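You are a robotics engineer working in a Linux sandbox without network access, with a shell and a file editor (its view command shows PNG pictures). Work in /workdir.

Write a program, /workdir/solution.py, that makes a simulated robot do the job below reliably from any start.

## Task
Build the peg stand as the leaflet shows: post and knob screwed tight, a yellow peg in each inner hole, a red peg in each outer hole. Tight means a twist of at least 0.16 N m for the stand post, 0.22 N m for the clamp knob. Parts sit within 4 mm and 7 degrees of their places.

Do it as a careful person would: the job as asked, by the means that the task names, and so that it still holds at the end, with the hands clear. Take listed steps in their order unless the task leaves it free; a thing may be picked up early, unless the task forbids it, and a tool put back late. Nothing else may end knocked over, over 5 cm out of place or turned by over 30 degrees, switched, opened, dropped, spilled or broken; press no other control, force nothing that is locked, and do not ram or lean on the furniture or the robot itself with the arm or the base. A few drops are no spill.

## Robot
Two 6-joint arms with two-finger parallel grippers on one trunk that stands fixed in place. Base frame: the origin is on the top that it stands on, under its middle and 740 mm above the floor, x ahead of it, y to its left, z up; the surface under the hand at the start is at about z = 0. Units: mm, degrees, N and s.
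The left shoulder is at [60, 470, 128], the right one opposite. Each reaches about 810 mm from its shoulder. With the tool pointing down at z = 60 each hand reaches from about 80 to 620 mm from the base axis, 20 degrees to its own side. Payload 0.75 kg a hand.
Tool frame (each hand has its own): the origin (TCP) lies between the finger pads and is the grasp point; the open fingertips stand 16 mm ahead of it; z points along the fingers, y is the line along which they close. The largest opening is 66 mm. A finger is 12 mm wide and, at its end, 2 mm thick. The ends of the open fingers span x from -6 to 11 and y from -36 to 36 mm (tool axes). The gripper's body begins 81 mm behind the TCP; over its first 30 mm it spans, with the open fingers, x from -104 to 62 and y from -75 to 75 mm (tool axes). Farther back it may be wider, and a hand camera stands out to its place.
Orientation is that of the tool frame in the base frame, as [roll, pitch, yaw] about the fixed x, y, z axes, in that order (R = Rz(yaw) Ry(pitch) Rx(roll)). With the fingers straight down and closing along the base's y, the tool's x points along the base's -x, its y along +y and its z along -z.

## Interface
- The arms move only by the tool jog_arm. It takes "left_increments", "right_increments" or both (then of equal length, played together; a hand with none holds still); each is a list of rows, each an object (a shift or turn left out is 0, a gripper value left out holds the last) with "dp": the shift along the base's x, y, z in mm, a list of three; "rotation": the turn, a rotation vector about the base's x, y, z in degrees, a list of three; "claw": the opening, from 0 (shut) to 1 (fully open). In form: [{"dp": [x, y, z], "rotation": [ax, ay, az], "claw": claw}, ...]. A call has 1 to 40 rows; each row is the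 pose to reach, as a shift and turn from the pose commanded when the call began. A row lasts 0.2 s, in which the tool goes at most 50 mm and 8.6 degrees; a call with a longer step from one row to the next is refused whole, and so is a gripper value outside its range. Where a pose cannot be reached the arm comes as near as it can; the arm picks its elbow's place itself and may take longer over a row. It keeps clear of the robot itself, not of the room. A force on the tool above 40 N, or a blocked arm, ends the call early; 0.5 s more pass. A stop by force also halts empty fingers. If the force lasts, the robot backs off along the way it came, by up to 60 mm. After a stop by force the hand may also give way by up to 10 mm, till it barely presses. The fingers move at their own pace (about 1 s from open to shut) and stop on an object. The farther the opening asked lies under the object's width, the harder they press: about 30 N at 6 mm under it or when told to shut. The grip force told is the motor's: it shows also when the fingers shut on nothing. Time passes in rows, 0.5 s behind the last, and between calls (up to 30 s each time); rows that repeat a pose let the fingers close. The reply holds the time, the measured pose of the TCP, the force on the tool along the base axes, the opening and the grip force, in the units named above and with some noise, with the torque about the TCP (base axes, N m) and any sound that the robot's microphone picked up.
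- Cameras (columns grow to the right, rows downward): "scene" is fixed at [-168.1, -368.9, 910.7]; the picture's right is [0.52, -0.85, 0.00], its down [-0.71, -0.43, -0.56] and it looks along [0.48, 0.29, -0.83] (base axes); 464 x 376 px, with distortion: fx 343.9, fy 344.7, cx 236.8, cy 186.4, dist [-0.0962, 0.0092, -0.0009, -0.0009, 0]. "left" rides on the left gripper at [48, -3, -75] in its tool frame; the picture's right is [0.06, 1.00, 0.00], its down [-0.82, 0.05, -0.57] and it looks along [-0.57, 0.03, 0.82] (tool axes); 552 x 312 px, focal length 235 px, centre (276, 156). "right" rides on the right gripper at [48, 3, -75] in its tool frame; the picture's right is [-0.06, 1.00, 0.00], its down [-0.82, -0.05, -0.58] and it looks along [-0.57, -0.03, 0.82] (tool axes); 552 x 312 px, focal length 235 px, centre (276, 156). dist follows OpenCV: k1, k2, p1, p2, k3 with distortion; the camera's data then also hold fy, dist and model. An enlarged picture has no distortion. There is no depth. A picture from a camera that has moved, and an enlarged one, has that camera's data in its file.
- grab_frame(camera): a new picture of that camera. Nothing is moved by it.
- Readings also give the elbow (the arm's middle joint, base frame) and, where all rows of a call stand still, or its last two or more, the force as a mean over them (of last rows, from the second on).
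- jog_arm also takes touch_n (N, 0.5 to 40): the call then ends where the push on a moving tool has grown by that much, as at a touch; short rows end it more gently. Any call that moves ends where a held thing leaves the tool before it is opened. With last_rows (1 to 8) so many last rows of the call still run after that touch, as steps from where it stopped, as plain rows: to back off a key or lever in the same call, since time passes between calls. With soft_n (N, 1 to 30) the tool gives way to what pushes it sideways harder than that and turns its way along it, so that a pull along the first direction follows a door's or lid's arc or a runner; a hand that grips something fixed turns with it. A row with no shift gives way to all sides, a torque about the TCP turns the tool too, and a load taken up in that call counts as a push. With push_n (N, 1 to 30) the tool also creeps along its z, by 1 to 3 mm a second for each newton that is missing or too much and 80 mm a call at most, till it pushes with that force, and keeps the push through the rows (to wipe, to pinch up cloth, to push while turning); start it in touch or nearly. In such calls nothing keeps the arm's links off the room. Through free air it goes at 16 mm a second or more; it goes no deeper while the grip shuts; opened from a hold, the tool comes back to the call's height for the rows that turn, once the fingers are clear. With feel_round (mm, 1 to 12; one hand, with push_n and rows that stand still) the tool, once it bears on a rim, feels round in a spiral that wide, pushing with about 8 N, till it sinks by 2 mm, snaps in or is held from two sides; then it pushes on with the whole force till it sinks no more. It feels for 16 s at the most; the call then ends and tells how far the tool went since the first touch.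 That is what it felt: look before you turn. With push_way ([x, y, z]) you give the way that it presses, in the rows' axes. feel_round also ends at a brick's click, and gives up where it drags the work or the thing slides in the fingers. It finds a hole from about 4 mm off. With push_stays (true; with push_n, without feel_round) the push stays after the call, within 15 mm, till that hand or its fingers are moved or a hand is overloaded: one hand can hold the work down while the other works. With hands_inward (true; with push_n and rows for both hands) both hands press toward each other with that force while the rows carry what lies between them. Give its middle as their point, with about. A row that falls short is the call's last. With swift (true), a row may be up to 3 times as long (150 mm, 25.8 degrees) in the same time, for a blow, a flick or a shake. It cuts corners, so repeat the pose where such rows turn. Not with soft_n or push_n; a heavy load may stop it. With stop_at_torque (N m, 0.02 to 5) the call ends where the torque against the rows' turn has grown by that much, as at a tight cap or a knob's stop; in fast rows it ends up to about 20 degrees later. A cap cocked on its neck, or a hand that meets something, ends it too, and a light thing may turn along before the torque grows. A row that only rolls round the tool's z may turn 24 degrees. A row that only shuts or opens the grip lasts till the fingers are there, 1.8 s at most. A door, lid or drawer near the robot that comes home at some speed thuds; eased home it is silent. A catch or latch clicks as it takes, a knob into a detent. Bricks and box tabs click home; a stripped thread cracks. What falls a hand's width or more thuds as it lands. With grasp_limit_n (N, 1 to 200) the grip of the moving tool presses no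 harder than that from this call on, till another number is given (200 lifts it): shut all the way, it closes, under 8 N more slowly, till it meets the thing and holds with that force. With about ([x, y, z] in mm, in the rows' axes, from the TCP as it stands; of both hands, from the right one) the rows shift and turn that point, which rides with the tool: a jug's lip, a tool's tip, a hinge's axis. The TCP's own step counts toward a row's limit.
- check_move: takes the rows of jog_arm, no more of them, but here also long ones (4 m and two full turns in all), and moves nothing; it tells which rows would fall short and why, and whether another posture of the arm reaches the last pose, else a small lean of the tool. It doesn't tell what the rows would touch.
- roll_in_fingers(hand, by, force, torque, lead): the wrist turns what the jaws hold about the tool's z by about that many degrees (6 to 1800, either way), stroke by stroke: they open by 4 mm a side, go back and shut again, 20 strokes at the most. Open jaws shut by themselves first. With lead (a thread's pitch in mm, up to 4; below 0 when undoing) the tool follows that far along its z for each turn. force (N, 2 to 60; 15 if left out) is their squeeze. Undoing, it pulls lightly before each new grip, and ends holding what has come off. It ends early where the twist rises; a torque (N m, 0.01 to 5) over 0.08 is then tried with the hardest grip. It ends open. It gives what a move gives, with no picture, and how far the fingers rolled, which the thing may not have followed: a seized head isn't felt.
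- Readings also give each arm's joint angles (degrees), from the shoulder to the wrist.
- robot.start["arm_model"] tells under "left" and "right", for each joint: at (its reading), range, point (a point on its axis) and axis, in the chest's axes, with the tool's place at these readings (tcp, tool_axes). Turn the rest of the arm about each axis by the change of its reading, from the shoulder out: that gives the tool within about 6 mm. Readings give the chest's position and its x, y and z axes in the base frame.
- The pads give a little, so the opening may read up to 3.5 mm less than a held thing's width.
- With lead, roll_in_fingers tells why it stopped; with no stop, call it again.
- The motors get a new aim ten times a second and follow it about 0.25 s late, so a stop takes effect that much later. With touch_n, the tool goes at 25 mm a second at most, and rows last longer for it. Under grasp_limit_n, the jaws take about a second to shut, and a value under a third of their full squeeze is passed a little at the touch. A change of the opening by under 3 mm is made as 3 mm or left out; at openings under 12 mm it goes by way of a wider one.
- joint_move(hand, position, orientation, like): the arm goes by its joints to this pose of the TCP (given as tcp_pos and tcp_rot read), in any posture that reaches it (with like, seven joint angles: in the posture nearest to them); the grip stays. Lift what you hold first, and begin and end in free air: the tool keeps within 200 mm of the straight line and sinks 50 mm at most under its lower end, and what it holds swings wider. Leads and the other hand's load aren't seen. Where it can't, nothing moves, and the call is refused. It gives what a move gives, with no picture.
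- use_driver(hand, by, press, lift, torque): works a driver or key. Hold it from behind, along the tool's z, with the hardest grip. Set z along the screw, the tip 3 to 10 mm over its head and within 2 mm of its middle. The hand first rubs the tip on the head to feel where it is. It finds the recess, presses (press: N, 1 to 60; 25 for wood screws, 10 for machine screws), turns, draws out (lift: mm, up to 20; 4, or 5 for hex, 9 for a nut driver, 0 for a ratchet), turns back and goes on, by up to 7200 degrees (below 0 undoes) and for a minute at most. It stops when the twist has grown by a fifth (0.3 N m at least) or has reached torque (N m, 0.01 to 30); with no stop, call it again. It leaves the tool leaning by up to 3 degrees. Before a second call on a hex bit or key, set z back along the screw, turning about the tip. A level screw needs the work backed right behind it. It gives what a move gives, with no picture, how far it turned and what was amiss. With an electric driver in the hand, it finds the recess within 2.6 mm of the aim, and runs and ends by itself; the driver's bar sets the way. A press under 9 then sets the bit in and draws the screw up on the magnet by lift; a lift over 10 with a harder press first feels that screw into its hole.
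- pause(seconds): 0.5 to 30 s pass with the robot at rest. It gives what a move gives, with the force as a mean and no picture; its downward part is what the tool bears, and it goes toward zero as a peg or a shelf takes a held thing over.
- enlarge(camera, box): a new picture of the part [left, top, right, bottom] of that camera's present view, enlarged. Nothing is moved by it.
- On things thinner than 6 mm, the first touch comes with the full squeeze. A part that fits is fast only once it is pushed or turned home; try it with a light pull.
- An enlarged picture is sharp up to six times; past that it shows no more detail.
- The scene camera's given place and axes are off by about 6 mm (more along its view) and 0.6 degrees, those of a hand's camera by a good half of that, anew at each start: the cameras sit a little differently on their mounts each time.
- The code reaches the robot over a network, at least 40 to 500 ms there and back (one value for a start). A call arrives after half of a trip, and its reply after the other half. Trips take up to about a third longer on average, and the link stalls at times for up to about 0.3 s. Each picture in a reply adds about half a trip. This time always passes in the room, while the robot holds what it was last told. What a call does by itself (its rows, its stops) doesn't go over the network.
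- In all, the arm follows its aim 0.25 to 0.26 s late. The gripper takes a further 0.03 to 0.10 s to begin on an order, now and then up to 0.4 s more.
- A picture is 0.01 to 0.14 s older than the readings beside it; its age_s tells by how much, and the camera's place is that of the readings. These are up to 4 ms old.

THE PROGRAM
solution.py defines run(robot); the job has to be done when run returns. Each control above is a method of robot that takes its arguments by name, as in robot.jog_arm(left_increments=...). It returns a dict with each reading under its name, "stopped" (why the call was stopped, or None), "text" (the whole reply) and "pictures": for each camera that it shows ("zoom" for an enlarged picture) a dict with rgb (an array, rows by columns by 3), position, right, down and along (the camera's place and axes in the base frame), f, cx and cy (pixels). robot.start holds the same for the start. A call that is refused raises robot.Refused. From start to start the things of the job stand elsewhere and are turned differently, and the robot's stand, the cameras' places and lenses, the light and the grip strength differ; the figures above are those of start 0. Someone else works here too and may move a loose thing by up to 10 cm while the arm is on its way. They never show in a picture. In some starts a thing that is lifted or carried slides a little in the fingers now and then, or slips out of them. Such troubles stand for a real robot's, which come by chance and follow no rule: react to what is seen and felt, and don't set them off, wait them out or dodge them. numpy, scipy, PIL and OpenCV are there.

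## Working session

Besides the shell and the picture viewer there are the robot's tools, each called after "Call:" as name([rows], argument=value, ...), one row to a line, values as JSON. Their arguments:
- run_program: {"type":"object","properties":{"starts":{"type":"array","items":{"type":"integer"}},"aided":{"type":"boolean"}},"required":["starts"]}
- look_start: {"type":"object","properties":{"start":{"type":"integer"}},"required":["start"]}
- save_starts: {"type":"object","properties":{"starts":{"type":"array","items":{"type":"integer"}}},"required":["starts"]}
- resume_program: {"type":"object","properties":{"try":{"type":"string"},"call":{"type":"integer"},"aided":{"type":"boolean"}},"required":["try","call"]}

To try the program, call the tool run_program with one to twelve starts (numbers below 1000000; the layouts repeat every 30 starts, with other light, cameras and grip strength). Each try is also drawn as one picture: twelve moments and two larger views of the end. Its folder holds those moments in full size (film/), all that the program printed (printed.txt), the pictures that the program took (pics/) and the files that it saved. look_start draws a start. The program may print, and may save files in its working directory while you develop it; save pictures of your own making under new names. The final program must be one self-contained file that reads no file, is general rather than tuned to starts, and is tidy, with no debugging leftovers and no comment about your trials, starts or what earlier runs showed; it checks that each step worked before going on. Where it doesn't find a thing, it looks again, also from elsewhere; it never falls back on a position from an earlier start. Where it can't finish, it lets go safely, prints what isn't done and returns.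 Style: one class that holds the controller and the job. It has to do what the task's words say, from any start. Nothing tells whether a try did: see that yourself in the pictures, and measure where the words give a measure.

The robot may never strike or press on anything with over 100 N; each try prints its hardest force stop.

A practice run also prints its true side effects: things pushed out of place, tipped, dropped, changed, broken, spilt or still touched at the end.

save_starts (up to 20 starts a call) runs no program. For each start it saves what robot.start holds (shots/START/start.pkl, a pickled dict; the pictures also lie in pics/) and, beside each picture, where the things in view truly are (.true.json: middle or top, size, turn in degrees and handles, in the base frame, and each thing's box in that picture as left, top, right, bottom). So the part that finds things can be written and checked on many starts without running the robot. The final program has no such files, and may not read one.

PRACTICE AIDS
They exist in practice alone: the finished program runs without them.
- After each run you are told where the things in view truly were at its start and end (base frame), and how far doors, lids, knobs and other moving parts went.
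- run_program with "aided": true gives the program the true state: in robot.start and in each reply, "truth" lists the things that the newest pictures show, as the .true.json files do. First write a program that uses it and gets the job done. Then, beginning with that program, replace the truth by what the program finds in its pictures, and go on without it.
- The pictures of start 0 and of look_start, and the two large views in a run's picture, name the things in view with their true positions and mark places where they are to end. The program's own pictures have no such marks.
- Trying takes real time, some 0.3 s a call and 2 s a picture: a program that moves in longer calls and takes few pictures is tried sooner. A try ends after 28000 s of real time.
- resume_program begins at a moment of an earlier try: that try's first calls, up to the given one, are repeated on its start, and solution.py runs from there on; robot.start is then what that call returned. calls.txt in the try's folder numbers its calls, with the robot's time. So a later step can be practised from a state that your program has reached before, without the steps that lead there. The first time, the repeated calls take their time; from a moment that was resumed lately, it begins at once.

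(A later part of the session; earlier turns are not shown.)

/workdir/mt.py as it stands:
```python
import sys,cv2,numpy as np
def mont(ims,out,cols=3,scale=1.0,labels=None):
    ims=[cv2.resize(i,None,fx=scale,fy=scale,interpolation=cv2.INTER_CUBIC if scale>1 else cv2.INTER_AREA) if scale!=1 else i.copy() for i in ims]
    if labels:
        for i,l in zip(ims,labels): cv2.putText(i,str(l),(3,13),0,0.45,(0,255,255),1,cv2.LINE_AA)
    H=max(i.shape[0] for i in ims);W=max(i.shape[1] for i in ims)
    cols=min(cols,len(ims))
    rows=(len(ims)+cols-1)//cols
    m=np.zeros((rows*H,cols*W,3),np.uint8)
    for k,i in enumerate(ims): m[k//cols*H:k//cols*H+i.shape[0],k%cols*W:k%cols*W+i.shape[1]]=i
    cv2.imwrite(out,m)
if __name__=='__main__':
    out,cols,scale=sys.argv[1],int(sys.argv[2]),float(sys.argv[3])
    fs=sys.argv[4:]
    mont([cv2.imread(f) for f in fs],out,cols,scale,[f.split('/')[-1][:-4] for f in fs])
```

Call:
run_program(starts=[30,44])

```text
start 30: the program ran to its end; ended at 37 s after 24 calls; force stops 0; side effects: none; picture: runs/023_start30/film.png
truly, at the start (base frame, mm): weighted foot middle [201.0, -35.0, 28.0], turned 25.0 degrees; arm hub middle [485.0, -194.0, 25.0], turned 166.0 degrees; peg arm middle [205.0, 163.0, 10.0], turned -53.0 degrees; yellow hanging peg middle [211.0, -197.0, 46.0], turned -96.0 degrees; red hanging peg middle [200.0, -296.0, 46.0], turned -96.0 degrees; peg arm middle [311.0, 236.0, 27.0], turned -96.0 degrees; yellow hanging peg middle [270.0, -254.0, 46.0], turned -96.0 degrees; red hanging peg middle [206.0, -246.0, 46.0], turned -96.0 degrees; peg arm middle [370.0, 230.0, 27.0], turned -96.0 degrees; yellow hanging peg middle [259.0, -353.0, 46.0], turned -96.0 degrees; red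 hanging peg middle [276.0, -204.0, 46.0], turned -96.0 degrees; peg arm middle [431.0, 296.0, 17.0], turned 85.0 degrees; yellow hanging peg middle [194.0, -346.0, 46.0], turned -96.0 degrees; red hanging peg middle [265.0, -303.0, 46.0], turned -96.0 degrees; stand post middle [412.0, -165.0, 22.0], turned -158.0 degrees; clamp knob middle [381.0, -296.0, 18.0], turned -96.0 degrees
truly, at the end (base frame, mm): arm hub middle [485.0, -194.0, 25.0], turned 166.0 degrees; peg arm middle [205.0, 163.0, 10.0], turned -53.0 degrees; yellow hanging peg middle [211.0, -197.0, 46.0], turned -96.0 degrees; red hanging peg middle [200.0, -296.0, 46.0], turned -96.0 degrees; peg arm middle [311.0, 236.0, 27.0], turned -96.0 degrees; yellow hanging peg middle [270.0, -254.0, 46.0], turned -96.0 degrees; red hanging peg middle [206.0, -246.0, 46.0], turned -96.0 degrees; peg arm middle [370.0, 230.0, 27.0], turned -96.0 degrees; yellow hanging peg middle [259.0, -353.0, 46.0], turned -96.0 degrees; red hanging peg middle [276.0, -204.0, 46.0], turned -96.0 degrees; peg arm middle [431.0, 296.0, 17.0], turned 85.0 degrees; yellow hanging peg middle [194.0, -346.0, 46.0], turned -96.0 degrees; red hanging peg middle [265.0, -303.0, 46.0], turned -96.0 degrees; stand post middle [412.0, -165.0, 22.0], turned -158.0 degrees; clamp knob middle [381.0, -296.0, 18.0], turned -96.0 degrees; yellow t-shirt middle [387.0, 560.0, 32.0], its own corners (two of the hem, then the upper outer ends) [[390.0, 639.0, 1.0], [391.0, 566.0, 1.0], [284.0, 521.0, 1.0], [469.0, 606.0, 1.0]], the middle of its top edge [355.0, 478.0, 5.0], 20% lying open

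start 44: the program ran to its end; ended at 34 s after 25 calls; force stops 0; side effects: none; picture: runs/023_start44/film.png
truly, at the start (base frame, mm): weighted foot middle [303.0, -57.0, 28.0], turned -98.0 degrees; arm hub middle [479.0, 8.0, 25.0], turned -74.0 degrees; peg arm middle [289.0, 261.0, 27.0], turned -97.0 degrees; yellow hanging peg middle [245.0, -178.0, 46.0], turned -97.0 degrees; red hanging peg middle [233.0, -277.0, 46.0], turned -97.0 degrees; peg arm middle [349.0, 254.0, 27.0], turned -97.0 degrees; yellow hanging peg middle [304.0, -236.0, 46.0], turned -97.0 degrees; red hanging peg middle [239.0, -228.0, 46.0], turned -97.0 degrees; peg arm middle [313.0, 71.0, 15.0], turned -7.0 degrees; yellow hanging peg middle [291.0, -335.0, 46.0], turned -97.0 degrees; red hanging peg middle [310.0, -186.0, 46.0], turned -97.0 degrees; peg arm middle [514.0, 301.0, 25.0], turned -145.0 degrees; yellow hanging peg middle [227.0, -327.0, 46.0], turned -97.0 degrees; red hanging peg middle [298.0, -285.0, 46.0], turned -97.0 degrees; stand post middle [502.0, -102.0, 21.0], turned -77.0 degrees; clamp knob middle [414.0, -280.0, 18.0], turned -97.0 degrees
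truly, at the end (base frame, mm): weighted foot middle [303.0, -57.0, 28.0], turned -98.0 degrees; arm hub middle [479.0, 8.0, 25.0], turned -74.0 degrees; peg arm middle [289.0, 261.0, 27.0], turned -97.0 degrees; yellow hanging peg middle [245.0, -178.0, 46.0], turned -97.0 degrees; red hanging peg middle [233.0, -277.0, 46.0], turned -97.0 degrees; peg arm middle [349.0, 254.0, 27.0], turned -97.0 degrees; yellow hanging peg middle [304.0, -236.0, 46.0], turned -97.0 degrees; red hanging peg middle [239.0, -228.0, 46.0], turned -97.0 degrees; peg arm middle [313.0, 71.0, 15.0], turned -7.0 degrees; yellow hanging peg middle [291.0, -335.0, 46.0], turned -97.0 degrees; red hanging peg middle [310.0, -186.0, 46.0], turned -97.0 degrees; peg arm middle [514.0, 301.0, 25.0], turned -145.0 degrees; yellow hanging peg middle [227.0, -327.0, 46.0], turned -97.0 degrees; red hanging peg middle [298.0, -285.0, 46.0], turned -97.0 degrees; stand post middle [502.0, -102.0, 21.0], turned -77.0 degrees; clamp knob middle [414.0, -280.0, 18.0], turned -97.0 degrees
```

```bash
cd /workdir; cat runs/023_start30/log.txt | cut -c1-200; python mt.py v/a.png 4 0.8 runs/023_start44/pics/0*_zoom.png
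```

```text
[1 0s] mat [353.  -17.3   0. ] [ 0.  0. -6.] 369.6 [464 380]
[3 6s] right (-50, -250) [ 21.2 -15.9  89.7  22.5 102.7 101.9] [ 288.7 -303.2  333. ]
[6 9s] right (80, -240) [ 20.2  -8.   82.   13.9  88.8 142. ] [ 385.5 -300.8  327.1]
[8 12s] right (70, -50) [ 41.1  20.2  44.7  12.2  96.5 149.4] [ 401.9 -113.8  333.2]
[10 15s] right (-90, -40) [ 51.3  14.1  54.   21.  102.7 117.6] [278.4 -85.9 329.3]
[13 24s] left (-50, 250) [ -32.7  -18.6   91.8   -9.9   87.1 -153.9] [305.  270.3 333.1]
[16 27s] left (80, 240) [ -25.     5.6   65.5  -12.4   90.6 -147.2] [435.2 251.6 332.7]
[18 29s] left (70, 50) [ -48.5   24.1   39.    -9.7   96.9 -126.3] [372.4  63.8 331.9]
[20 32s] left (-90, 40) [ -51.9   19.1   46.   -21.2  105.2 -119.2] [288.6  68.1 330.4]
```

View /workdir/v/a.png

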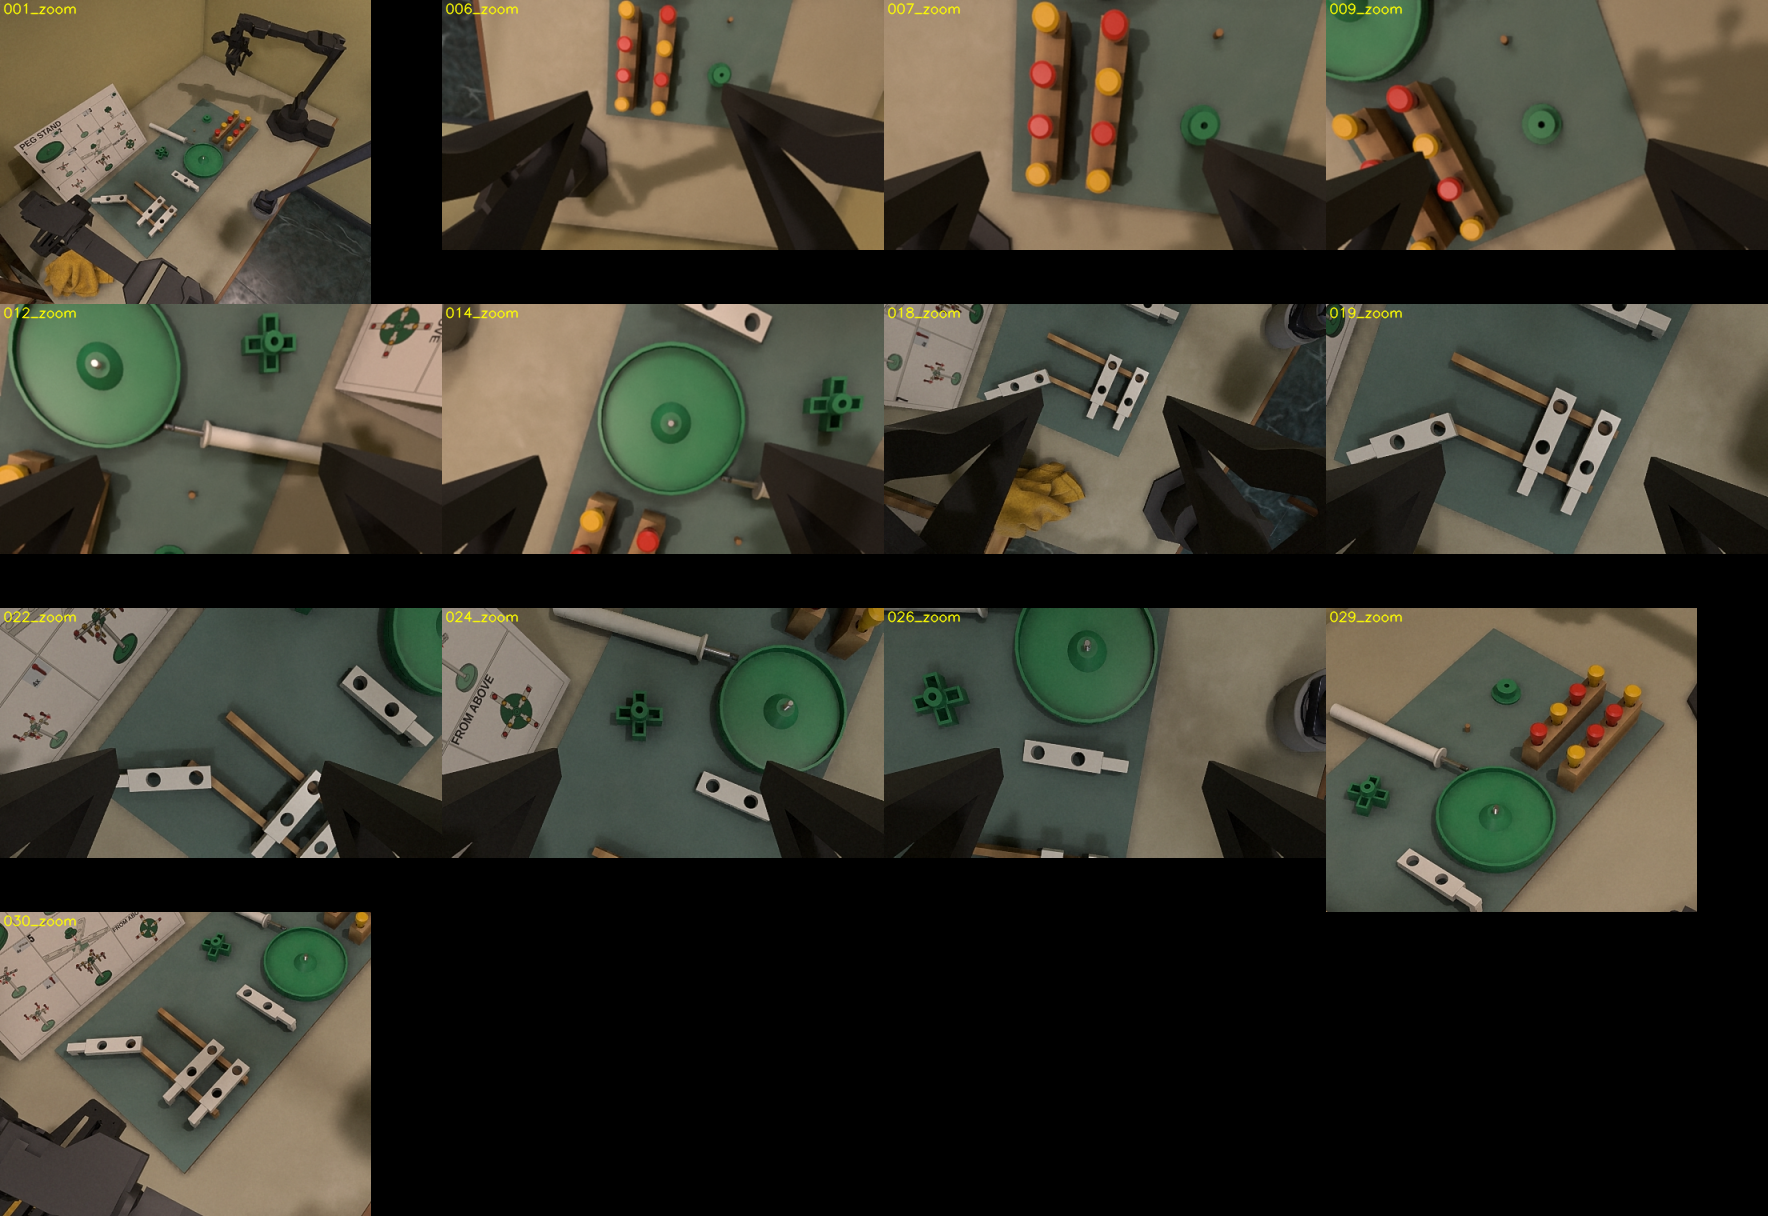

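Call:
run_program(starts=[34,35,37,38,42,43,45,46,47,49,53,56])

```text
start 34: the program ran to its end; ended at 52 s after 27 calls; force stops 0; side effects: none; picture: runs/024_start34/film.png
truly, at the start (base frame, mm): weighted foot middle [250.0, 10.0, 28.0], turned -13.0 degrees; arm hub middle [385.0, -78.0, 25.0], turned -171.0 degrees; peg arm middle [206.0, 201.0, 21.0], turned -163.0 degrees; yellow hanging peg middle [200.0, -200.0, 46.0], turned -99.0 degrees; red hanging peg middle [183.0, -299.0, 46.0], turned -99.0 degrees; peg arm middle [249.0, 310.0, 11.0], turned -154.0 degrees; yellow hanging peg middle [256.0, -260.0, 46.0], turned -99.0 degrees; red hanging peg middle [192.0, -250.0, 46.0], turned -99.0 degrees; peg arm middle [381.0, 217.0, 27.0], turned -99.0 degrees; yellow hanging peg middle [239.0, -359.0, 46.0], turned -99.0 degrees; red hanging peg middle [264.0, -211.0, 46.0], turned -99.0 degrees; peg arm middle [494.0, 261.0, 25.0], turned -155.0 degrees; yellow hanging peg middle [175.0, -348.0, 46.0], turned -99.0 degrees; red hanging peg middle [248.0, -310.0, 46.0], turned -99.0 degrees; stand post middle [320.0, -213.0, 22.0], turned -179.0 degrees; clamp knob middle [364.0, -309.0, 18.0], turned -99.0 degrees
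truly, at the end (base frame, mm): weighted foot middle [250.0, 10.0, 28.0], turned -13.0 degrees; arm hub middle [385.0, -78.0, 25.0], turned -171.0 degrees; peg arm middle [206.0, 201.0, 21.0], turned -163.0 degrees; yellow hanging peg middle [200.0, -200.0, 46.0], turned -99.0 degrees; red hanging peg middle [183.0, -299.0, 46.0], turned -99.0 degrees; peg arm middle [249.0, 310.0, 11.0], turned -154.0 degrees; yellow hanging peg middle [256.0, -260.0, 46.0], turned -99.0 degrees; red hanging peg middle [192.0, -250.0, 46.0], turned -99.0 degrees; peg arm middle [381.0, 217.0, 27.0], turned -99.0 degrees; yellow hanging peg middle [239.0, -359.0, 46.0], turned -99.0 degrees; red hanging peg middle [264.0, -211.0, 46.0], turned -99.0 degrees; peg arm middle [494.0, 261.0, 25.0], turned -155.0 degrees; yellow hanging peg middle [175.0, -348.0, 46.0], turned -99.0 degrees; red hanging peg middle [248.0, -310.0, 46.0], turned -99.0 degrees; stand post middle [320.0, -213.0, 22.0], turned -179.0 degrees; clamp knob middle [364.0, -309.0, 18.0], turned -99.0 degrees

start 35: the program ran to its end; ended at 39 s after 25 calls; force stops 0; side effects: none; picture: runs/024_start35/film.png
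truly, at the start (base frame, mm): weighted foot middle [276.0, 23.0, 28.0], turned 44.0 degrees; arm hub middle [468.0, 104.0, 25.0], turned -177.0 degrees; peg arm middle [231.0, 179.0, 15.0], turned -7.0 degrees; yellow hanging peg middle [180.0, -150.0, 46.0], turned -94.0 degrees; red hanging peg middle [172.0, -249.0, 46.0], turned -94.0 degrees; peg arm middle [187.0, 269.0, 22.0], turned 26.0 degrees; yellow hanging peg middle [241.0, -204.0, 46.0], turned -94.0 degrees; red hanging peg middle [176.0, -199.0, 46.0], turned -94.0 degrees; peg arm middle [304.0, 378.0, 15.0], turned 175.0 degrees; yellow hanging peg middle [234.0, -304.0, 46.0], turned -94.0 degrees; red hanging peg middle [245.0, -154.0, 46.0], turned -94.0 degrees; peg arm middle [422.0, 319.0, 22.0], turned -117.0 degrees; yellow hanging peg middle [169.0, -299.0, 46.0], turned -94.0 degrees; red hanging peg middle [237.0, -254.0, 46.0], turned -94.0 degrees; stand post middle [434.0, -86.0, 21.0], turned -90.0 degrees; clamp knob middle [353.0, -242.0, 18.0], turned -94.0 degrees
truly, at the end (base frame, mm): weighted foot middle [276.0, 23.0, 28.0], turned 44.0 degrees; arm hub middle [468.0, 104.0, 25.0], turned -177.0 degrees; peg arm middle [231.0, 179.0, 15.0], turned -7.0 degrees; yellow hanging peg middle [180.0, -150.0, 46.0], turned -94.0 degrees; red hanging peg middle [172.0, -249.0, 46.0], turned -94.0 degrees; peg arm middle [187.0, 269.0, 22.0], turned 26.0 degrees; yellow hanging peg middle [241.0, -204.0, 46.0], turned -94.0 degrees; red hanging peg middle [176.0, -199.0, 46.0], turned -94.0 degrees; peg arm middle [304.0, 378.0, 15.0], turned 175.0 degrees; yellow hanging peg middle [234.0, -304.0, 46.0], turned -94.0 degrees; red hanging peg middle [245.0, -154.0, 46.0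], turned -94.0 degrees; peg arm middle [422.0, 319.0, 22.0], turned -117.0 degrees; yellow hanging peg middle [169.0, -299.0, 46.0], turned -94.0 degrees; red hanging peg middle [237.0, -254.0, 46.0], turned -94.0 degrees; stand post middle [434.0, -86.0, 21.0], turned -90.0 degrees; clamp knob middle [353.0, -242.0, 18.0], turned -94.0 degrees

start 37: the program ran to its end; ended at 34 s after 25 calls; force stops 0; side effects: none; picture: runs/024_start37/film.png
truly, at the start (base frame, mm): weighted foot middle [271.0, 61.0, 28.0], turned 42.0 degrees; arm hub middle [532.0, -161.0, 25.0], turned 110.0 degrees; peg arm middle [238.0, 334.0, 27.0], turned -91.0 degrees; yellow hanging peg middle [250.0, -141.0, 46.0], turned -90.0 degrees; red hanging peg middle [250.0, -241.0, 46.0], turned -90.0 degrees; peg arm middle [300.0, 301.0, 27.0], turned -90.0 degrees; yellow hanging peg middle [315.0, -191.0, 46.0], turned -90.0 degrees; red hanging peg middle [250.0, -191.0, 46.0], turned -90.0 degrees; peg arm middle [360.0, 301.0, 27.0], turned -90.0 degrees; yellow hanging peg middle [315.0, -291.0, 46.0], turned -90.0 degrees; red hanging peg middle [315.0, -141.0, 46.0], turned -90.0 degrees; peg arm middle [447.0, 334.0, 22.0], turned 90.0 degrees; yellow hanging peg middle [250.0, -291.0, 46.0], turned -90.0 degrees; red hanging peg middle [315.0, -241.0, 46.0], turned -90.0 degrees; stand post middle [447.0, -100.0, 22.0], turned -176.0 degrees; clamp knob middle [385.0, -229.0, 18.0], turned 123.0 degrees
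truly, at the end (base frame, mm): weighted foot middle [271.0, 61.0, 28.0], turned 42.0 degrees; arm hub middle [532.0, -161.0, 25.0], turned 110.0 degrees; peg arm middle [238.0, 334.0, 27.0], turned -91.0 degrees; yellow hanging peg middle [250.0, -141.0, 46.0], turned -90.0 degrees; red hanging peg middle [250.0, -241.0, 46.0], turned -90.0 degrees; peg arm middle [300.0, 301.0, 27.0], turned -90.0 degrees; yellow hanging peg middle [315.0, -191.0, 46.0], turned -90.0 degrees; red hanging peg middle [250.0, -191.0, 46.0], turned -90.0 degrees; peg arm middle [360.0, 301.0, 27.0], turned -90.0 degrees; yellow hanging peg middle [315.0, -291.0, 46.0], turned -90.0 degrees; red hanging peg middle [315.0, -141.0, 46.0], turned -90.0 degrees; peg arm middle [447.0, 334.0, 22.0], turned 90.0 degrees; yellow hanging peg middle [250.0, -291.0, 46.0], turned -90.0 degrees; red hanging peg middle [315.0, -241.0, 46.0], turned -90.0 degrees; stand post middle [447.0, -100.0, 22.0], turned -176.0 degrees; clamp knob middle [385.0, -229.0, 18.0], turned 123.0 degrees

start 38: the program ran to its end; ended at 35 s after 25 calls; force stops 0; side effects: none; picture: runs/024_start38/film.png
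truly, at the start (base frame, mm): weighted foot middle [174.0, 10.0, 28.0], turned -73.0 degrees; arm hub middle [437.0, 44.0, 25.0], turned 147.0 degrees; peg arm middle [237.0, 340.0, 26.0], turned -85.0 degrees; yellow hanging peg middle [227.0, -151.0, 46.0], turned -90.0 degrees; red hanging peg middle [227.0, -251.0, 46.0], turned -90.0 degrees; peg arm middle [338.0, 391.0, 15.0], turned 1.0 degrees; yellow hanging peg middle [292.0, -201.0, 46.0], turned -90.0 degrees; red hanging peg middle [227.0, -201.0, 46.0], turned -90.0 degrees; peg arm middle [337.0, 291.0, 27.0], turned -90.0 degrees; yellow hanging peg middle [292.0, -301.0, 46.0], turned -90.0 degrees; red hanging peg middle [292.0, -151.0, 46.0], turned -90.0 degrees; peg arm middle [465.0, 313.0, 15.0], turned -90.0 degrees; yellow hanging peg middle [227.0, -301.0, 46.0], turned -90.0 degrees; red hanging peg middle [292.0, -251.0, 46.0], turned -90.0 degrees; stand post middle [474.0, -89.0, 19.0], turned -122.0 degrees; clamp knob middle [407.0, -231.0, 18.0], turned -90.0 degrees
truly, at the end (base frame, mm): weighted foot middle [174.0, 10.0, 28.0], turned -73.0 degrees; arm hub middle [437.0, 44.0, 25.0], turned 147.0 degrees; peg arm middle [237.0, 340.0, 26.0], turned -85.0 degrees; yellow hanging peg middle [227.0, -151.0, 46.0], turned -90.0 degrees; red hanging peg middle [227.0, -251.0, 46.0], turned -90.0 degrees; peg arm middle [338.0, 391.0, 15.0], turned 1.0 degrees; yellow hanging peg middle [292.0, -201.0, 46.0], turned -90.0 degrees; red hanging peg middle [227.0, -201.0, 46.0], turned -90.0 degrees; peg arm middle [337.0, 291.0, 27.0], turned -90.0 degrees; yellow hanging peg middle [292.0, -301.0, 46.0], turned -90.0 degrees; red hanging peg middle [292.0, -151.0, 46.0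], turned -90.0 degrees; peg arm middle [465.0, 313.0, 15.0], turned -90.0 degrees; yellow hanging peg middle [227.0, -301.0, 46.0], turned -90.0 degrees; red hanging peg middle [292.0, -251.0, 46.0], turned -90.0 degrees; stand post middle [474.0, -89.0, 19.0], turned -122.0 degrees; clamp knob middle [407.0, -231.0, 18.0], turned -90.0 degrees

start 42: the program ran to its end; ended at 39 s after 25 calls; force stops 0; side effects: none; picture: runs/024_start42/film.png
truly, at the start (base frame, mm): weighted foot middle [314.0, -30.0, 28.0], turned 79.0 degrees; arm hub middle [388.0, 109.0, 25.0], turned -77.0 degrees; peg arm middle [197.0, 158.0, 10.0], turned 10.0 degrees; yellow hanging peg middle [220.0, -193.0, 46.0], turned -94.0 degrees; red hanging peg middle [213.0, -293.0, 46.0], turned -94.0 degrees; peg arm middle [203.0, 323.0, 14.0], turned -96.0 degrees; yellow hanging peg middle [281.0, -248.0, 46.0], turned -94.0 degrees; red hanging peg middle [217.0, -243.0, 46.0], turned -94.0 degrees; peg arm middle [337.0, 259.0, 27.0], turned 131.0 degrees; yellow hanging peg middle [274.0, -348.0, 46.0], turned -94.0 degrees; red hanging peg middle [285.0, -198.0, 46.0], turned -94.0 degrees; peg arm middle [461.0, 307.0, 14.0], turned -96.0 degrees; yellow hanging peg middle [209.0, -343.0, 46.0], turned -94.0 degrees; red hanging peg middle [278.0, -298.0, 46.0], turned -94.0 degrees; stand post middle [339.0, -218.0, 131.0], turned 76.0 degrees; clamp knob middle [341.0, -292.0, 18.0], turned -129.0 degrees
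truly, at the end (base frame, mm): weighted foot middle [314.0, -30.0, 28.0], turned 79.0 degrees; arm hub middle [388.0, 109.0, 25.0], turned -77.0 degrees; peg arm middle [197.0, 158.0, 10.0], turned 10.0 degrees; yellow hanging peg middle [220.0, -193.0, 46.0], turned -94.0 degrees; red hanging peg middle [213.0, -293.0, 46.0], turned -94.0 degrees; peg arm middle [203.0, 323.0, 14.0], turned -96.0 degrees; yellow hanging peg middle [281.0, -248.0, 46.0], turned -94.0 degrees; red hanging peg middle [217.0, -243.0, 46.0], turned -94.0 degrees; peg arm middle [337.0, 259.0, 27.0], turned 131.0 degrees; yellow hanging peg middle [274.0, -348.0, 46.0], turned -94.0 degrees; red hanging peg middle [285.0, -198.0, 46.0], turned -94.0 degrees; peg arm middle [461.0, 307.0, 14.0], turned -96.0 degrees; yellow hanging peg middle [209.0, -343.0, 46.0], turned -94.0 degrees; red hanging peg middle [278.0, -298.0, 46.0], turned -94.0 degrees; stand post middle [339.0, -218.0, 131.0], turned 76.0 degrees; clamp knob middle [341.0, -292.0, 18.0], turned -129.0 degrees

start 43: the program ran to its end; ended at 38 s after 25 calls; force stops 0; side effects: none; picture: runs/024_start43/film.png
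truly, at the start (base frame, mm): weighted foot middle [285.0, -38.0, 28.0], turned 75.0 degrees; arm hub middle [446.0, -16.0, 25.0], turned 14.0 degrees; peg arm middle [140.0, 253.0, 15.0], turned -90.0 degrees; yellow hanging peg middle [231.0, -196.0, 46.0], turned -88.0 degrees; red hanging peg middle [234.0, -296.0, 46.0], turned -88.0 degrees; peg arm middle [277.0, 121.0, 15.0], turned 1.0 degrees; yellow hanging peg middle [297.0, -244.0, 46.0], turned -88.0 degrees; red hanging peg middle [233.0, -246.0, 46.0], turned -88.0 degrees; peg arm middle [463.0, 286.0, 15.0], turned 129.0 degrees; yellow hanging peg middle [301.0, -344.0, 46.0], turned -88.0 degrees; red hanging peg middle [296.0, -194.0, 46.0], turned -88.0 degrees; peg arm middle [351.0, 289.0, 26.0], turned -55.0 degrees; yellow hanging peg middle [236.0, -346.0, 46.0], turned -88.0 degrees; red hanging peg middle [299.0, -294.0, 46.0], turned -88.0 degrees; stand post middle [460.0, -101.0, 21.0], turned -75.0 degrees; clamp knob middle [413.0, -270.0, 18.0], turned -88.0 degrees
truly, at the end (base frame, mm): weighted foot middle [285.0, -38.0, 28.0], turned 75.0 degrees; arm hub middle [446.0, -16.0, 25.0], turned 14.0 degrees; peg arm middle [140.0, 253.0, 15.0], turned -90.0 degrees; yellow hanging peg middle [231.0, -196.0, 46.0], turned -88.0 degrees; red hanging peg middle [234.0, -296.0, 46.0], turned -88.0 degrees; peg arm middle [277.0, 121.0, 15.0], turned 1.0 degrees; yellow hanging peg middle [297.0, -244.0, 46.0], turned -88.0 degrees; red hanging peg middle [233.0, -246.0, 46.0], turned -88.0 degrees; peg arm middle [463.0, 286.0, 15.0], turned 129.0 degrees; yellow hanging peg middle [301.0, -344.0, 46.0], turned -88.0 degrees; red hanging peg middle [296.0, -194.0, 46.0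], turned -88.0 degrees; peg arm middle [351.0, 289.0, 26.0], turned -55.0 degrees; yellow hanging peg middle [236.0, -346.0, 46.0], turned -88.0 degrees; red hanging peg middle [299.0, -294.0, 46.0], turned -88.0 degrees; stand post middle [460.0, -101.0, 21.0], turned -75.0 degrees; clamp knob middle [413.0, -270.0, 18.0], turned -88.0 degrees

start 45: the program ran to its end; ended at 40 s after 25 calls; force stops 0; side effects: none; picture: runs/024_start45/film.png
truly, at the start (base frame, mm): weighted foot middle [309.0, -19.0, 28.0], turned -25.0 degrees; arm hub middle [483.0, 18.0, 25.0], turned 128.0 degrees; peg arm middle [207.0, 283.0, 11.0], turned 173.0 degrees; yellow hanging peg middle [257.0, -169.0, 46.0], turned -92.0 degrees; red hanging peg middle [254.0, -269.0, 46.0], turned -92.0 degrees; peg arm middle [525.0, 289.0, 15.0], turned 102.0 degrees; yellow hanging peg middle [321.0, -221.0, 46.0], turned -92.0 degrees; red hanging peg middle [256.0, -219.0, 46.0], turned -92.0 degrees; peg arm middle [413.0, 306.0, 26.0], turned -165.0 degrees; yellow hanging peg middle [318.0, -321.0, 46.0], turned -92.0 degrees; red hanging peg middle [322.0, -171.0, 46.0], turned -92.0 degrees; yellow hanging peg middle [253.0, -319.0, 46.0], turned -92.0 degrees; red hanging peg middle [319.0, -271.0, 46.0], turned -92.0 degrees; stand post middle [370.0, -178.0, 131.0], turned 3.0 degrees; clamp knob middle [421.0, -245.0, 18.0], turned 103.0 degrees; yellow t-shirt middle [381.0, 586.0, 32.0], its own corners (two of the hem, then the upper outer ends) [[379.0, 666.0, 1.0], [385.0, 593.0, 1.0], [281.0, 541.0, 1.0], [460.0, 639.0, 1.0]], the middle of its top edge [355.0, 503.0, 5.0], 20% lying open
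truly, at the end (base frame, mm): weighted foot middle [309.0, -19.0, 28.0], turned -25.0 degrees; arm hub middle [483.0, 18.0, 25.0], turned 128.0 degrees; peg arm middle [207.0, 283.0, 11.0], turned 173.0 degrees; yellow hanging peg middle [257.0, -169.0, 46.0], turned -92.0 degrees; red hanging peg middle [254.0, -269.0, 46.0], turned -92.0 degrees; peg arm middle [525.0, 289.0, 15.0], turned 102.0 degrees; yellow hanging peg middle [321.0, -221.0, 46.0], turned -92.0 degrees; red hanging peg middle [256.0, -219.0, 46.0], turned -92.0 degrees; peg arm middle [413.0, 306.0, 26.0], turned -165.0 degrees; yellow hanging peg middle [318.0, -321.0, 46.0], turned -92.0 degrees; red hanging peg middle [322.0, -171.0, 46.0], turned -92.0 degrees; yellow hanging peg middle [253.0, -319.0, 46.0], turned -92.0 degrees; red hanging peg middle [319.0, -271.0, 46.0], turned -92.0 degrees; stand post middle [370.0, -178.0, 131.0], turned 3.0 degrees; clamp knob middle [421.0, -245.0, 18.0], turned 103.0 degrees; yellow t-shirt middle [381.0, 586.0, 32.0], its own corners (two of the hem, then the upper outer ends) [[379.0, 666.0, 1.0], [385.0, 593.0, 1.0], [281.0, 541.0, 1.0], [460.0, 639.0, 1.0]], the middle of its top edge [355.0, 503.0, 5.0], 20% lying open

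start 46: the program ran to its end; ended at 47 s after 26 calls; force stops 0; side effects: none; picture: runs/024_start46/film.png
truly, at the start (base frame, mm): weighted foot middle [236.0, 37.0, 28.0], turned -50.0 degrees; arm hub middle [487.0, 27.0, 25.0], turned -32.0 degrees; peg arm middle [225.0, 212.0, 10.0], turned -3.0 degrees; yellow hanging peg middle [254.0, -131.0, 46.0], turned -92.0 degrees; red hanging peg middle [251.0, -231.0, 46.0], turned -92.0 degrees; peg arm middle [177.0, 319.0, 15.0], turned -70.0 degrees; yellow hanging peg middle [317.0, -183.0, 46.0], turned -92.0 degrees; red hanging peg middle [252.0, -181.0, 46.0], turned -92.0 degrees; peg arm middle [368.0, 353.0, 23.0], turned 67.0 degrees; yellow hanging peg middle [314.0, -283.0, 46.0], turned -92.0 degrees; red hanging peg middle [319.0, -133.0, 46.0], turned -92.0 degrees; peg arm middle [441.0, 372.0, 25.0], turned -96.0 degrees; yellow hanging peg middle [249.0, -281.0, 46.0], turned -92.0 degrees; red hanging peg middle [316.0, -233.0, 46.0], turned -92.0 degrees; stand post middle [520.0, -67.0, 20.0], turned 96.0 degrees; clamp knob middle [431.0, -216.0, 18.0], turned -92.0 degrees
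truly, at the end (base frame, mm): weighted foot middle [236.0, 37.0, 28.0], turned -50.0 degrees; arm hub middle [487.0, 27.0, 25.0], turned -32.0 degrees; peg arm middle [225.0, 212.0, 10.0], turned -3.0 degrees; yellow hanging peg middle [254.0, -131.0, 46.0], turned -92.0 degrees; red hanging peg middle [251.0, -231.0, 46.0], turned -92.0 degrees; peg arm middle [177.0, 319.0, 15.0], turned -70.0 degrees; yellow hanging peg middle [317.0, -183.0, 46.0], turned -92.0 degrees; red hanging peg middle [252.0, -181.0, 46.0], turned -92.0 degrees; peg arm middle [368.0, 353.0, 23.0], turned 67.0 degrees; yellow hanging peg middle [314.0, -283.0, 46.0], turned -92.0 degrees; red hanging peg middle [319.0, -133.0, 46.0], turned -92.0 degrees; peg arm middle [441.0, 372.0, 25.0], turned -96.0 degrees; yellow hanging peg middle [249.0, -281.0, 46.0], turned -92.0 degrees; red hanging peg middle [316.0, -233.0, 46.0], turned -92.0 degrees; stand post middle [520.0, -67.0, 20.0], turned 96.0 degrees; clamp knob middle [431.0, -216.0, 18.0], turned -92.0 degrees

start 47: the program ran to its end; ended at 41 s after 24 calls; force stops 0; side effects: none; picture: runs/024_start47/film.png
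truly, at the start (base frame, mm): weighted foot middle [234.0, 51.0, 28.0], turned -115.0 degrees; peg arm middle [220.0, 234.0, 10.0], turned -8.0 degrees; yellow hanging peg middle [233.0, -118.0, 46.0], turned -91.0 degrees; red hanging peg middle [232.0, -218.0, 46.0], turned -91.0 degrees; peg arm middle [479.0, 355.0, 15.0], turned -98.0 degrees; yellow hanging peg middle [298.0, -168.0, 46.0], turned -91.0 degrees; red hanging peg middle [233.0, -168.0, 46.0], turned -91.0 degrees; peg arm middle [304.0, 395.0, 25.0], turned -97.0 degrees; yellow hanging peg middle [297.0, -268.0, 46.0], turned -91.0 degrees; red hanging peg middle [298.0, -118.0, 46.0], turned -91.0 degrees; peg arm middle [408.0, 322.0, 27.0], turned -91.0 degrees; yellow hanging peg middle [232.0, -268.0, 46.0], turned -91.0 degrees; red hanging peg middle [297.0, -218.0, 46.0], turned -91.0 degrees; stand post middle [412.0, -67.0, 22.0], turned -45.0 degrees; clamp knob middle [412.0, -199.0, 18.0], turned -91.0 degrees; yellow t-shirt middle [336.0, 646.0, 32.0], its own corners (two of the hem, then the upper outer ends) [[332.0, 725.0, 1.0], [339.0, 653.0, 1.0], [237.0, 598.0, 1.0], [413.0, 700.0, 1.0]], the middle of its top edge [312.0, 562.0, 5.0], 20% lying open
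truly, at the end (base frame, mm): weighted foot middle [234.0, 51.0, 28.0], turned -115.0 degrees; arm hub middle [536.0, -79.0, 23.0], turned -173.0 degrees; peg arm middle [220.0, 234.0, 10.0], turned -8.0 degrees; yellow hanging peg middle [233.0, -118.0, 46.0], turned -91.0 degrees; red hanging peg middle [232.0, -218.0, 46.0], turned -91.0 degrees; peg arm middle [479.0, 355.0, 15.0], turned -98.0 degrees; yellow hanging peg middle [298.0, -168.0, 46.0], turned -91.0 degrees; red hanging peg middle [233.0, -168.0, 46.0], turned -91.0 degrees; peg arm middle [304.0, 395.0, 25.0], turned -97.0 degrees; yellow hanging peg middle [297.0, -268.0, 46.0], turned -91.0 degrees; red hanging peg middle [298.0, -118.0, 46.0], turned -91.0 degrees; peg arm middle [408.0, 322.0, 27.0], turned -91.0 degrees; yellow hanging peg middle [232.0, -268.0, 46.0], turned -91.0 degrees; red hanging peg middle [297.0, -218.0, 46.0], turned -91.0 degrees; stand post middle [412.0, -67.0, 22.0], turned -45.0 degrees; clamp knob middle [412.0, -199.0, 18.0], turned -91.0 degrees

start 49: the program ran to its end; ended at 42 s after 25 calls; force stops 0; side effects: none; picture: runs/024_start49/film.png
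truly, at the start (base frame, mm): weighted foot middle [215.0, 37.0, 28.0], turned -29.0 degrees; arm hub middle [424.0, -34.0, 25.0], turned -92.0 degrees; peg arm middle [202.0, 340.0, 11.0], turned 100.0 degrees; yellow hanging peg middle [193.0, -152.0, 46.0], turned -98.0 degrees; red hanging peg middle [180.0, -251.0, 46.0], turned -98.0 degrees; peg arm middle [245.0, 184.0, 23.0], turned 168.0 degrees; yellow hanging peg middle [251.0, -210.0, 46.0], turned -98.0 degrees; red hanging peg middle [187.0, -202.0, 46.0], turned -98.0 degrees; peg arm middle [361.0, 271.0, 27.0], turned -98.0 degrees; yellow hanging peg middle [238.0, -310.0, 46.0], turned -98.0 degrees; red hanging peg middle [258.0, -161.0, 46.0], turned -98.0 degrees; peg arm middle [485.0, 292.0, 15.0], turned 63.0 degrees; yellow hanging peg middle [174.0, -301.0, 46.0], turned -98.0 degrees; red hanging peg middle [245.0, -260.0, 46.0], turned -98.0 degrees; stand post middle [386.0, -141.0, 22.0], turned -139.0 degrees; clamp knob middle [382.0, -257.0, 18.0], turned -44.0 degrees
truly, at the end (base frame, mm): weighted foot middle [215.0, 37.0, 28.0], turned -29.0 degrees; arm hub middle [424.0, -34.0, 25.0], turned -92.0 degrees; peg arm middle [202.0, 340.0, 11.0], turned 100.0 degrees; yellow hanging peg middle [193.0, -152.0, 46.0], turned -98.0 degrees; red hanging peg middle [180.0, -251.0, 46.0], turned -98.0 degrees; peg arm middle [245.0, 184.0, 23.0], turned 168.0 degrees; yellow hanging peg middle [251.0, -210.0, 46.0], turned -98.0 degrees; red hanging peg middle [187.0, -202.0, 46.0], turned -98.0 degrees; peg arm middle [361.0, 271.0, 27.0], turned -98.0 degrees; yellow hanging peg middle [238.0, -310.0, 46.0], turned -98.0 degrees; red hanging peg middle [258.0, -161.0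, 46.0], turned -98.0 degrees; peg arm middle [485.0, 292.0, 15.0], turned 63.0 degrees; yellow hanging peg middle [174.0, -301.0, 46.0], turned -98.0 degrees; red hanging peg middle [245.0, -260.0, 46.0], turned -98.0 degrees; stand post middle [386.0, -141.0, 22.0], turned -139.0 degrees; clamp knob middle [382.0, -257.0, 18.0], turned -44.0 degrees

start 53: the program ran to its end; ended at 40 s after 25 calls; force stops 0; side effects: none; picture: runs/024_start53/film.png
truly, at the start (base frame, mm): weighted foot middle [218.0, 70.0, 28.0], turned 92.0 degrees; arm hub middle [424.0, 2.0, 25.0], turned -33.0 degrees; peg arm middle [191.0, 341.0, 10.0], turned 17.0 degrees; yellow hanging peg middle [269.0, -158.0, 46.0], turned -87.0 degrees; red hanging peg middle [274.0, -258.0, 46.0], turned -87.0 degrees; peg arm middle [351.0, 140.0, 15.0], turned 73.0 degrees; yellow hanging peg middle [337.0, -204.0, 46.0], turned -87.0 degrees; red hanging peg middle [272.0, -208.0, 46.0], turned -87.0 degrees; peg arm middle [356.0, 289.0, 27.0], turned -87.0 degrees; yellow hanging peg middle [342.0, -304.0, 46.0], turned -87.0 degrees; red hanging peg middle [334.0, -155.0, 46.0], turned -87.0 degrees; peg arm middle [217.0, 227.0, 22.0], turned 131.0 degrees; yellow hanging peg middle [277.0, -308.0, 46.0], turned -87.0 degrees; red hanging peg middle [339.0, -254.0, 46.0], turned -87.0 degrees; stand post middle [413.0, -154.0, 22.0], turned -104.0 degrees; clamp knob middle [453.0, -229.0, 18.0], turned -87.0 degrees
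truly, at the end (base frame, mm): weighted foot middle [218.0, 70.0, 28.0], turned 92.0 degrees; arm hub middle [424.0, 2.0, 25.0], turned -33.0 degrees; peg arm middle [191.0, 341.0, 10.0], turned 17.0 degrees; yellow hanging peg middle [269.0, -158.0, 46.0], turned -87.0 degrees; red hanging peg middle [274.0, -258.0, 46.0], turned -87.0 degrees; peg arm middle [351.0, 140.0, 15.0], turned 73.0 degrees; yellow hanging peg middle [337.0, -204.0, 46.0], turned -87.0 degrees; red hanging peg middle [272.0, -208.0, 46.0], turned -87.0 degrees; peg arm middle [356.0, 289.0, 27.0], turned -87.0 degrees; yellow hanging peg middle [342.0, -304.0, 46.0], turned -87.0 degrees; red hanging peg middle [334.0, -155.0, 46.0], turned -87.0 degrees; peg arm middle [217.0, 227.0, 22.0], turned 131.0 degrees; yellow hanging peg middle [277.0, -308.0, 46.0], turned -87.0 degrees; red hanging peg middle [339.0, -254.0, 46.0], turned -87.0 degrees; stand post middle [413.0, -154.0, 22.0], turned -104.0 degrees; clamp knob middle [453.0, -229.0, 18.0], turned -87.0 degrees

start 56: the program ran to its end; ended at 37 s after 24 calls; force stops 0; side effects: none; picture: runs/024_start56/film.png
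truly, at the start (base frame, mm): weighted foot middle [198.0, 65.0, 28.0], turned 85.0 degrees; arm hub middle [434.0, 27.0, 25.0], turned 169.0 degrees; peg arm middle [218.0, 241.0, 27.0], turned 75.0 degrees; yellow hanging peg middle [231.0, -192.0, 46.0], turned -92.0 degrees; red hanging peg middle [228.0, -292.0, 46.0], turned -92.0 degrees; peg arm middle [328.0, 79.0, 15.0], turned 90.0 degrees; yellow hanging peg middle [294.0, -244.0, 46.0], turned -92.0 degrees; red hanging peg middle [229.0, -242.0, 46.0], turned -92.0 degrees; peg arm middle [314.0, 305.0, 26.0], turned -127.0 degrees; yellow hanging peg middle [292.0, -344.0, 46.0], turned -92.0 degrees; red hanging peg middle [296.0, -194.0, 46.0], turned -92.0 degrees; peg arm middle [486.0, 192.0, 23.0], turned -147.0 degrees; yellow hanging peg middle [227.0, -342.0, 46.0], turned -92.0 degrees; red hanging peg middle [293.0, -294.0, 46.0], turned -92.0 degrees; stand post middle [439.0, -127.0, 22.0], turned 171.0 degrees; clamp knob middle [369.0, -266.0, 18.0], turned 2.0 degrees
truly, at the end (base frame, mm): weighted foot middle [198.0, 65.0, 28.0], turned 85.0 degrees; arm hub middle [434.0, 27.0, 25.0], turned 169.0 degrees; peg arm middle [218.0, 241.0, 27.0], turned 75.0 degrees; yellow hanging peg middle [231.0, -192.0, 46.0], turned -92.0 degrees; red hanging peg middle [228.0, -292.0, 46.0], turned -92.0 degrees; peg arm middle [328.0, 79.0, 15.0], turned 90.0 degrees; yellow hanging peg middle [294.0, -244.0, 46.0], turned -92.0 degrees; red hanging peg middle [229.0, -242.0, 46.0], turned -92.0 degrees; peg arm middle [314.0, 305.0, 26.0], turned -127.0 degrees; yellow hanging peg middle [292.0, -344.0, 46.0], turned -92.0 degrees; red hanging peg middle [296.0, -194.0, 46.0], turned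 -92.0 degrees; peg arm middle [486.0, 192.0, 23.0], turned -147.0 degrees; yellow hanging peg middle [227.0, -342.0, 46.0], turned -92.0 degrees; red hanging peg middle [293.0, -294.0, 46.0], turned -92.0 degrees; stand post middle [439.0, -127.0, 22.0], turned 171.0 degrees; clamp knob middle [369.0, -266.0, 18.0], turned 2.0 degrees
```

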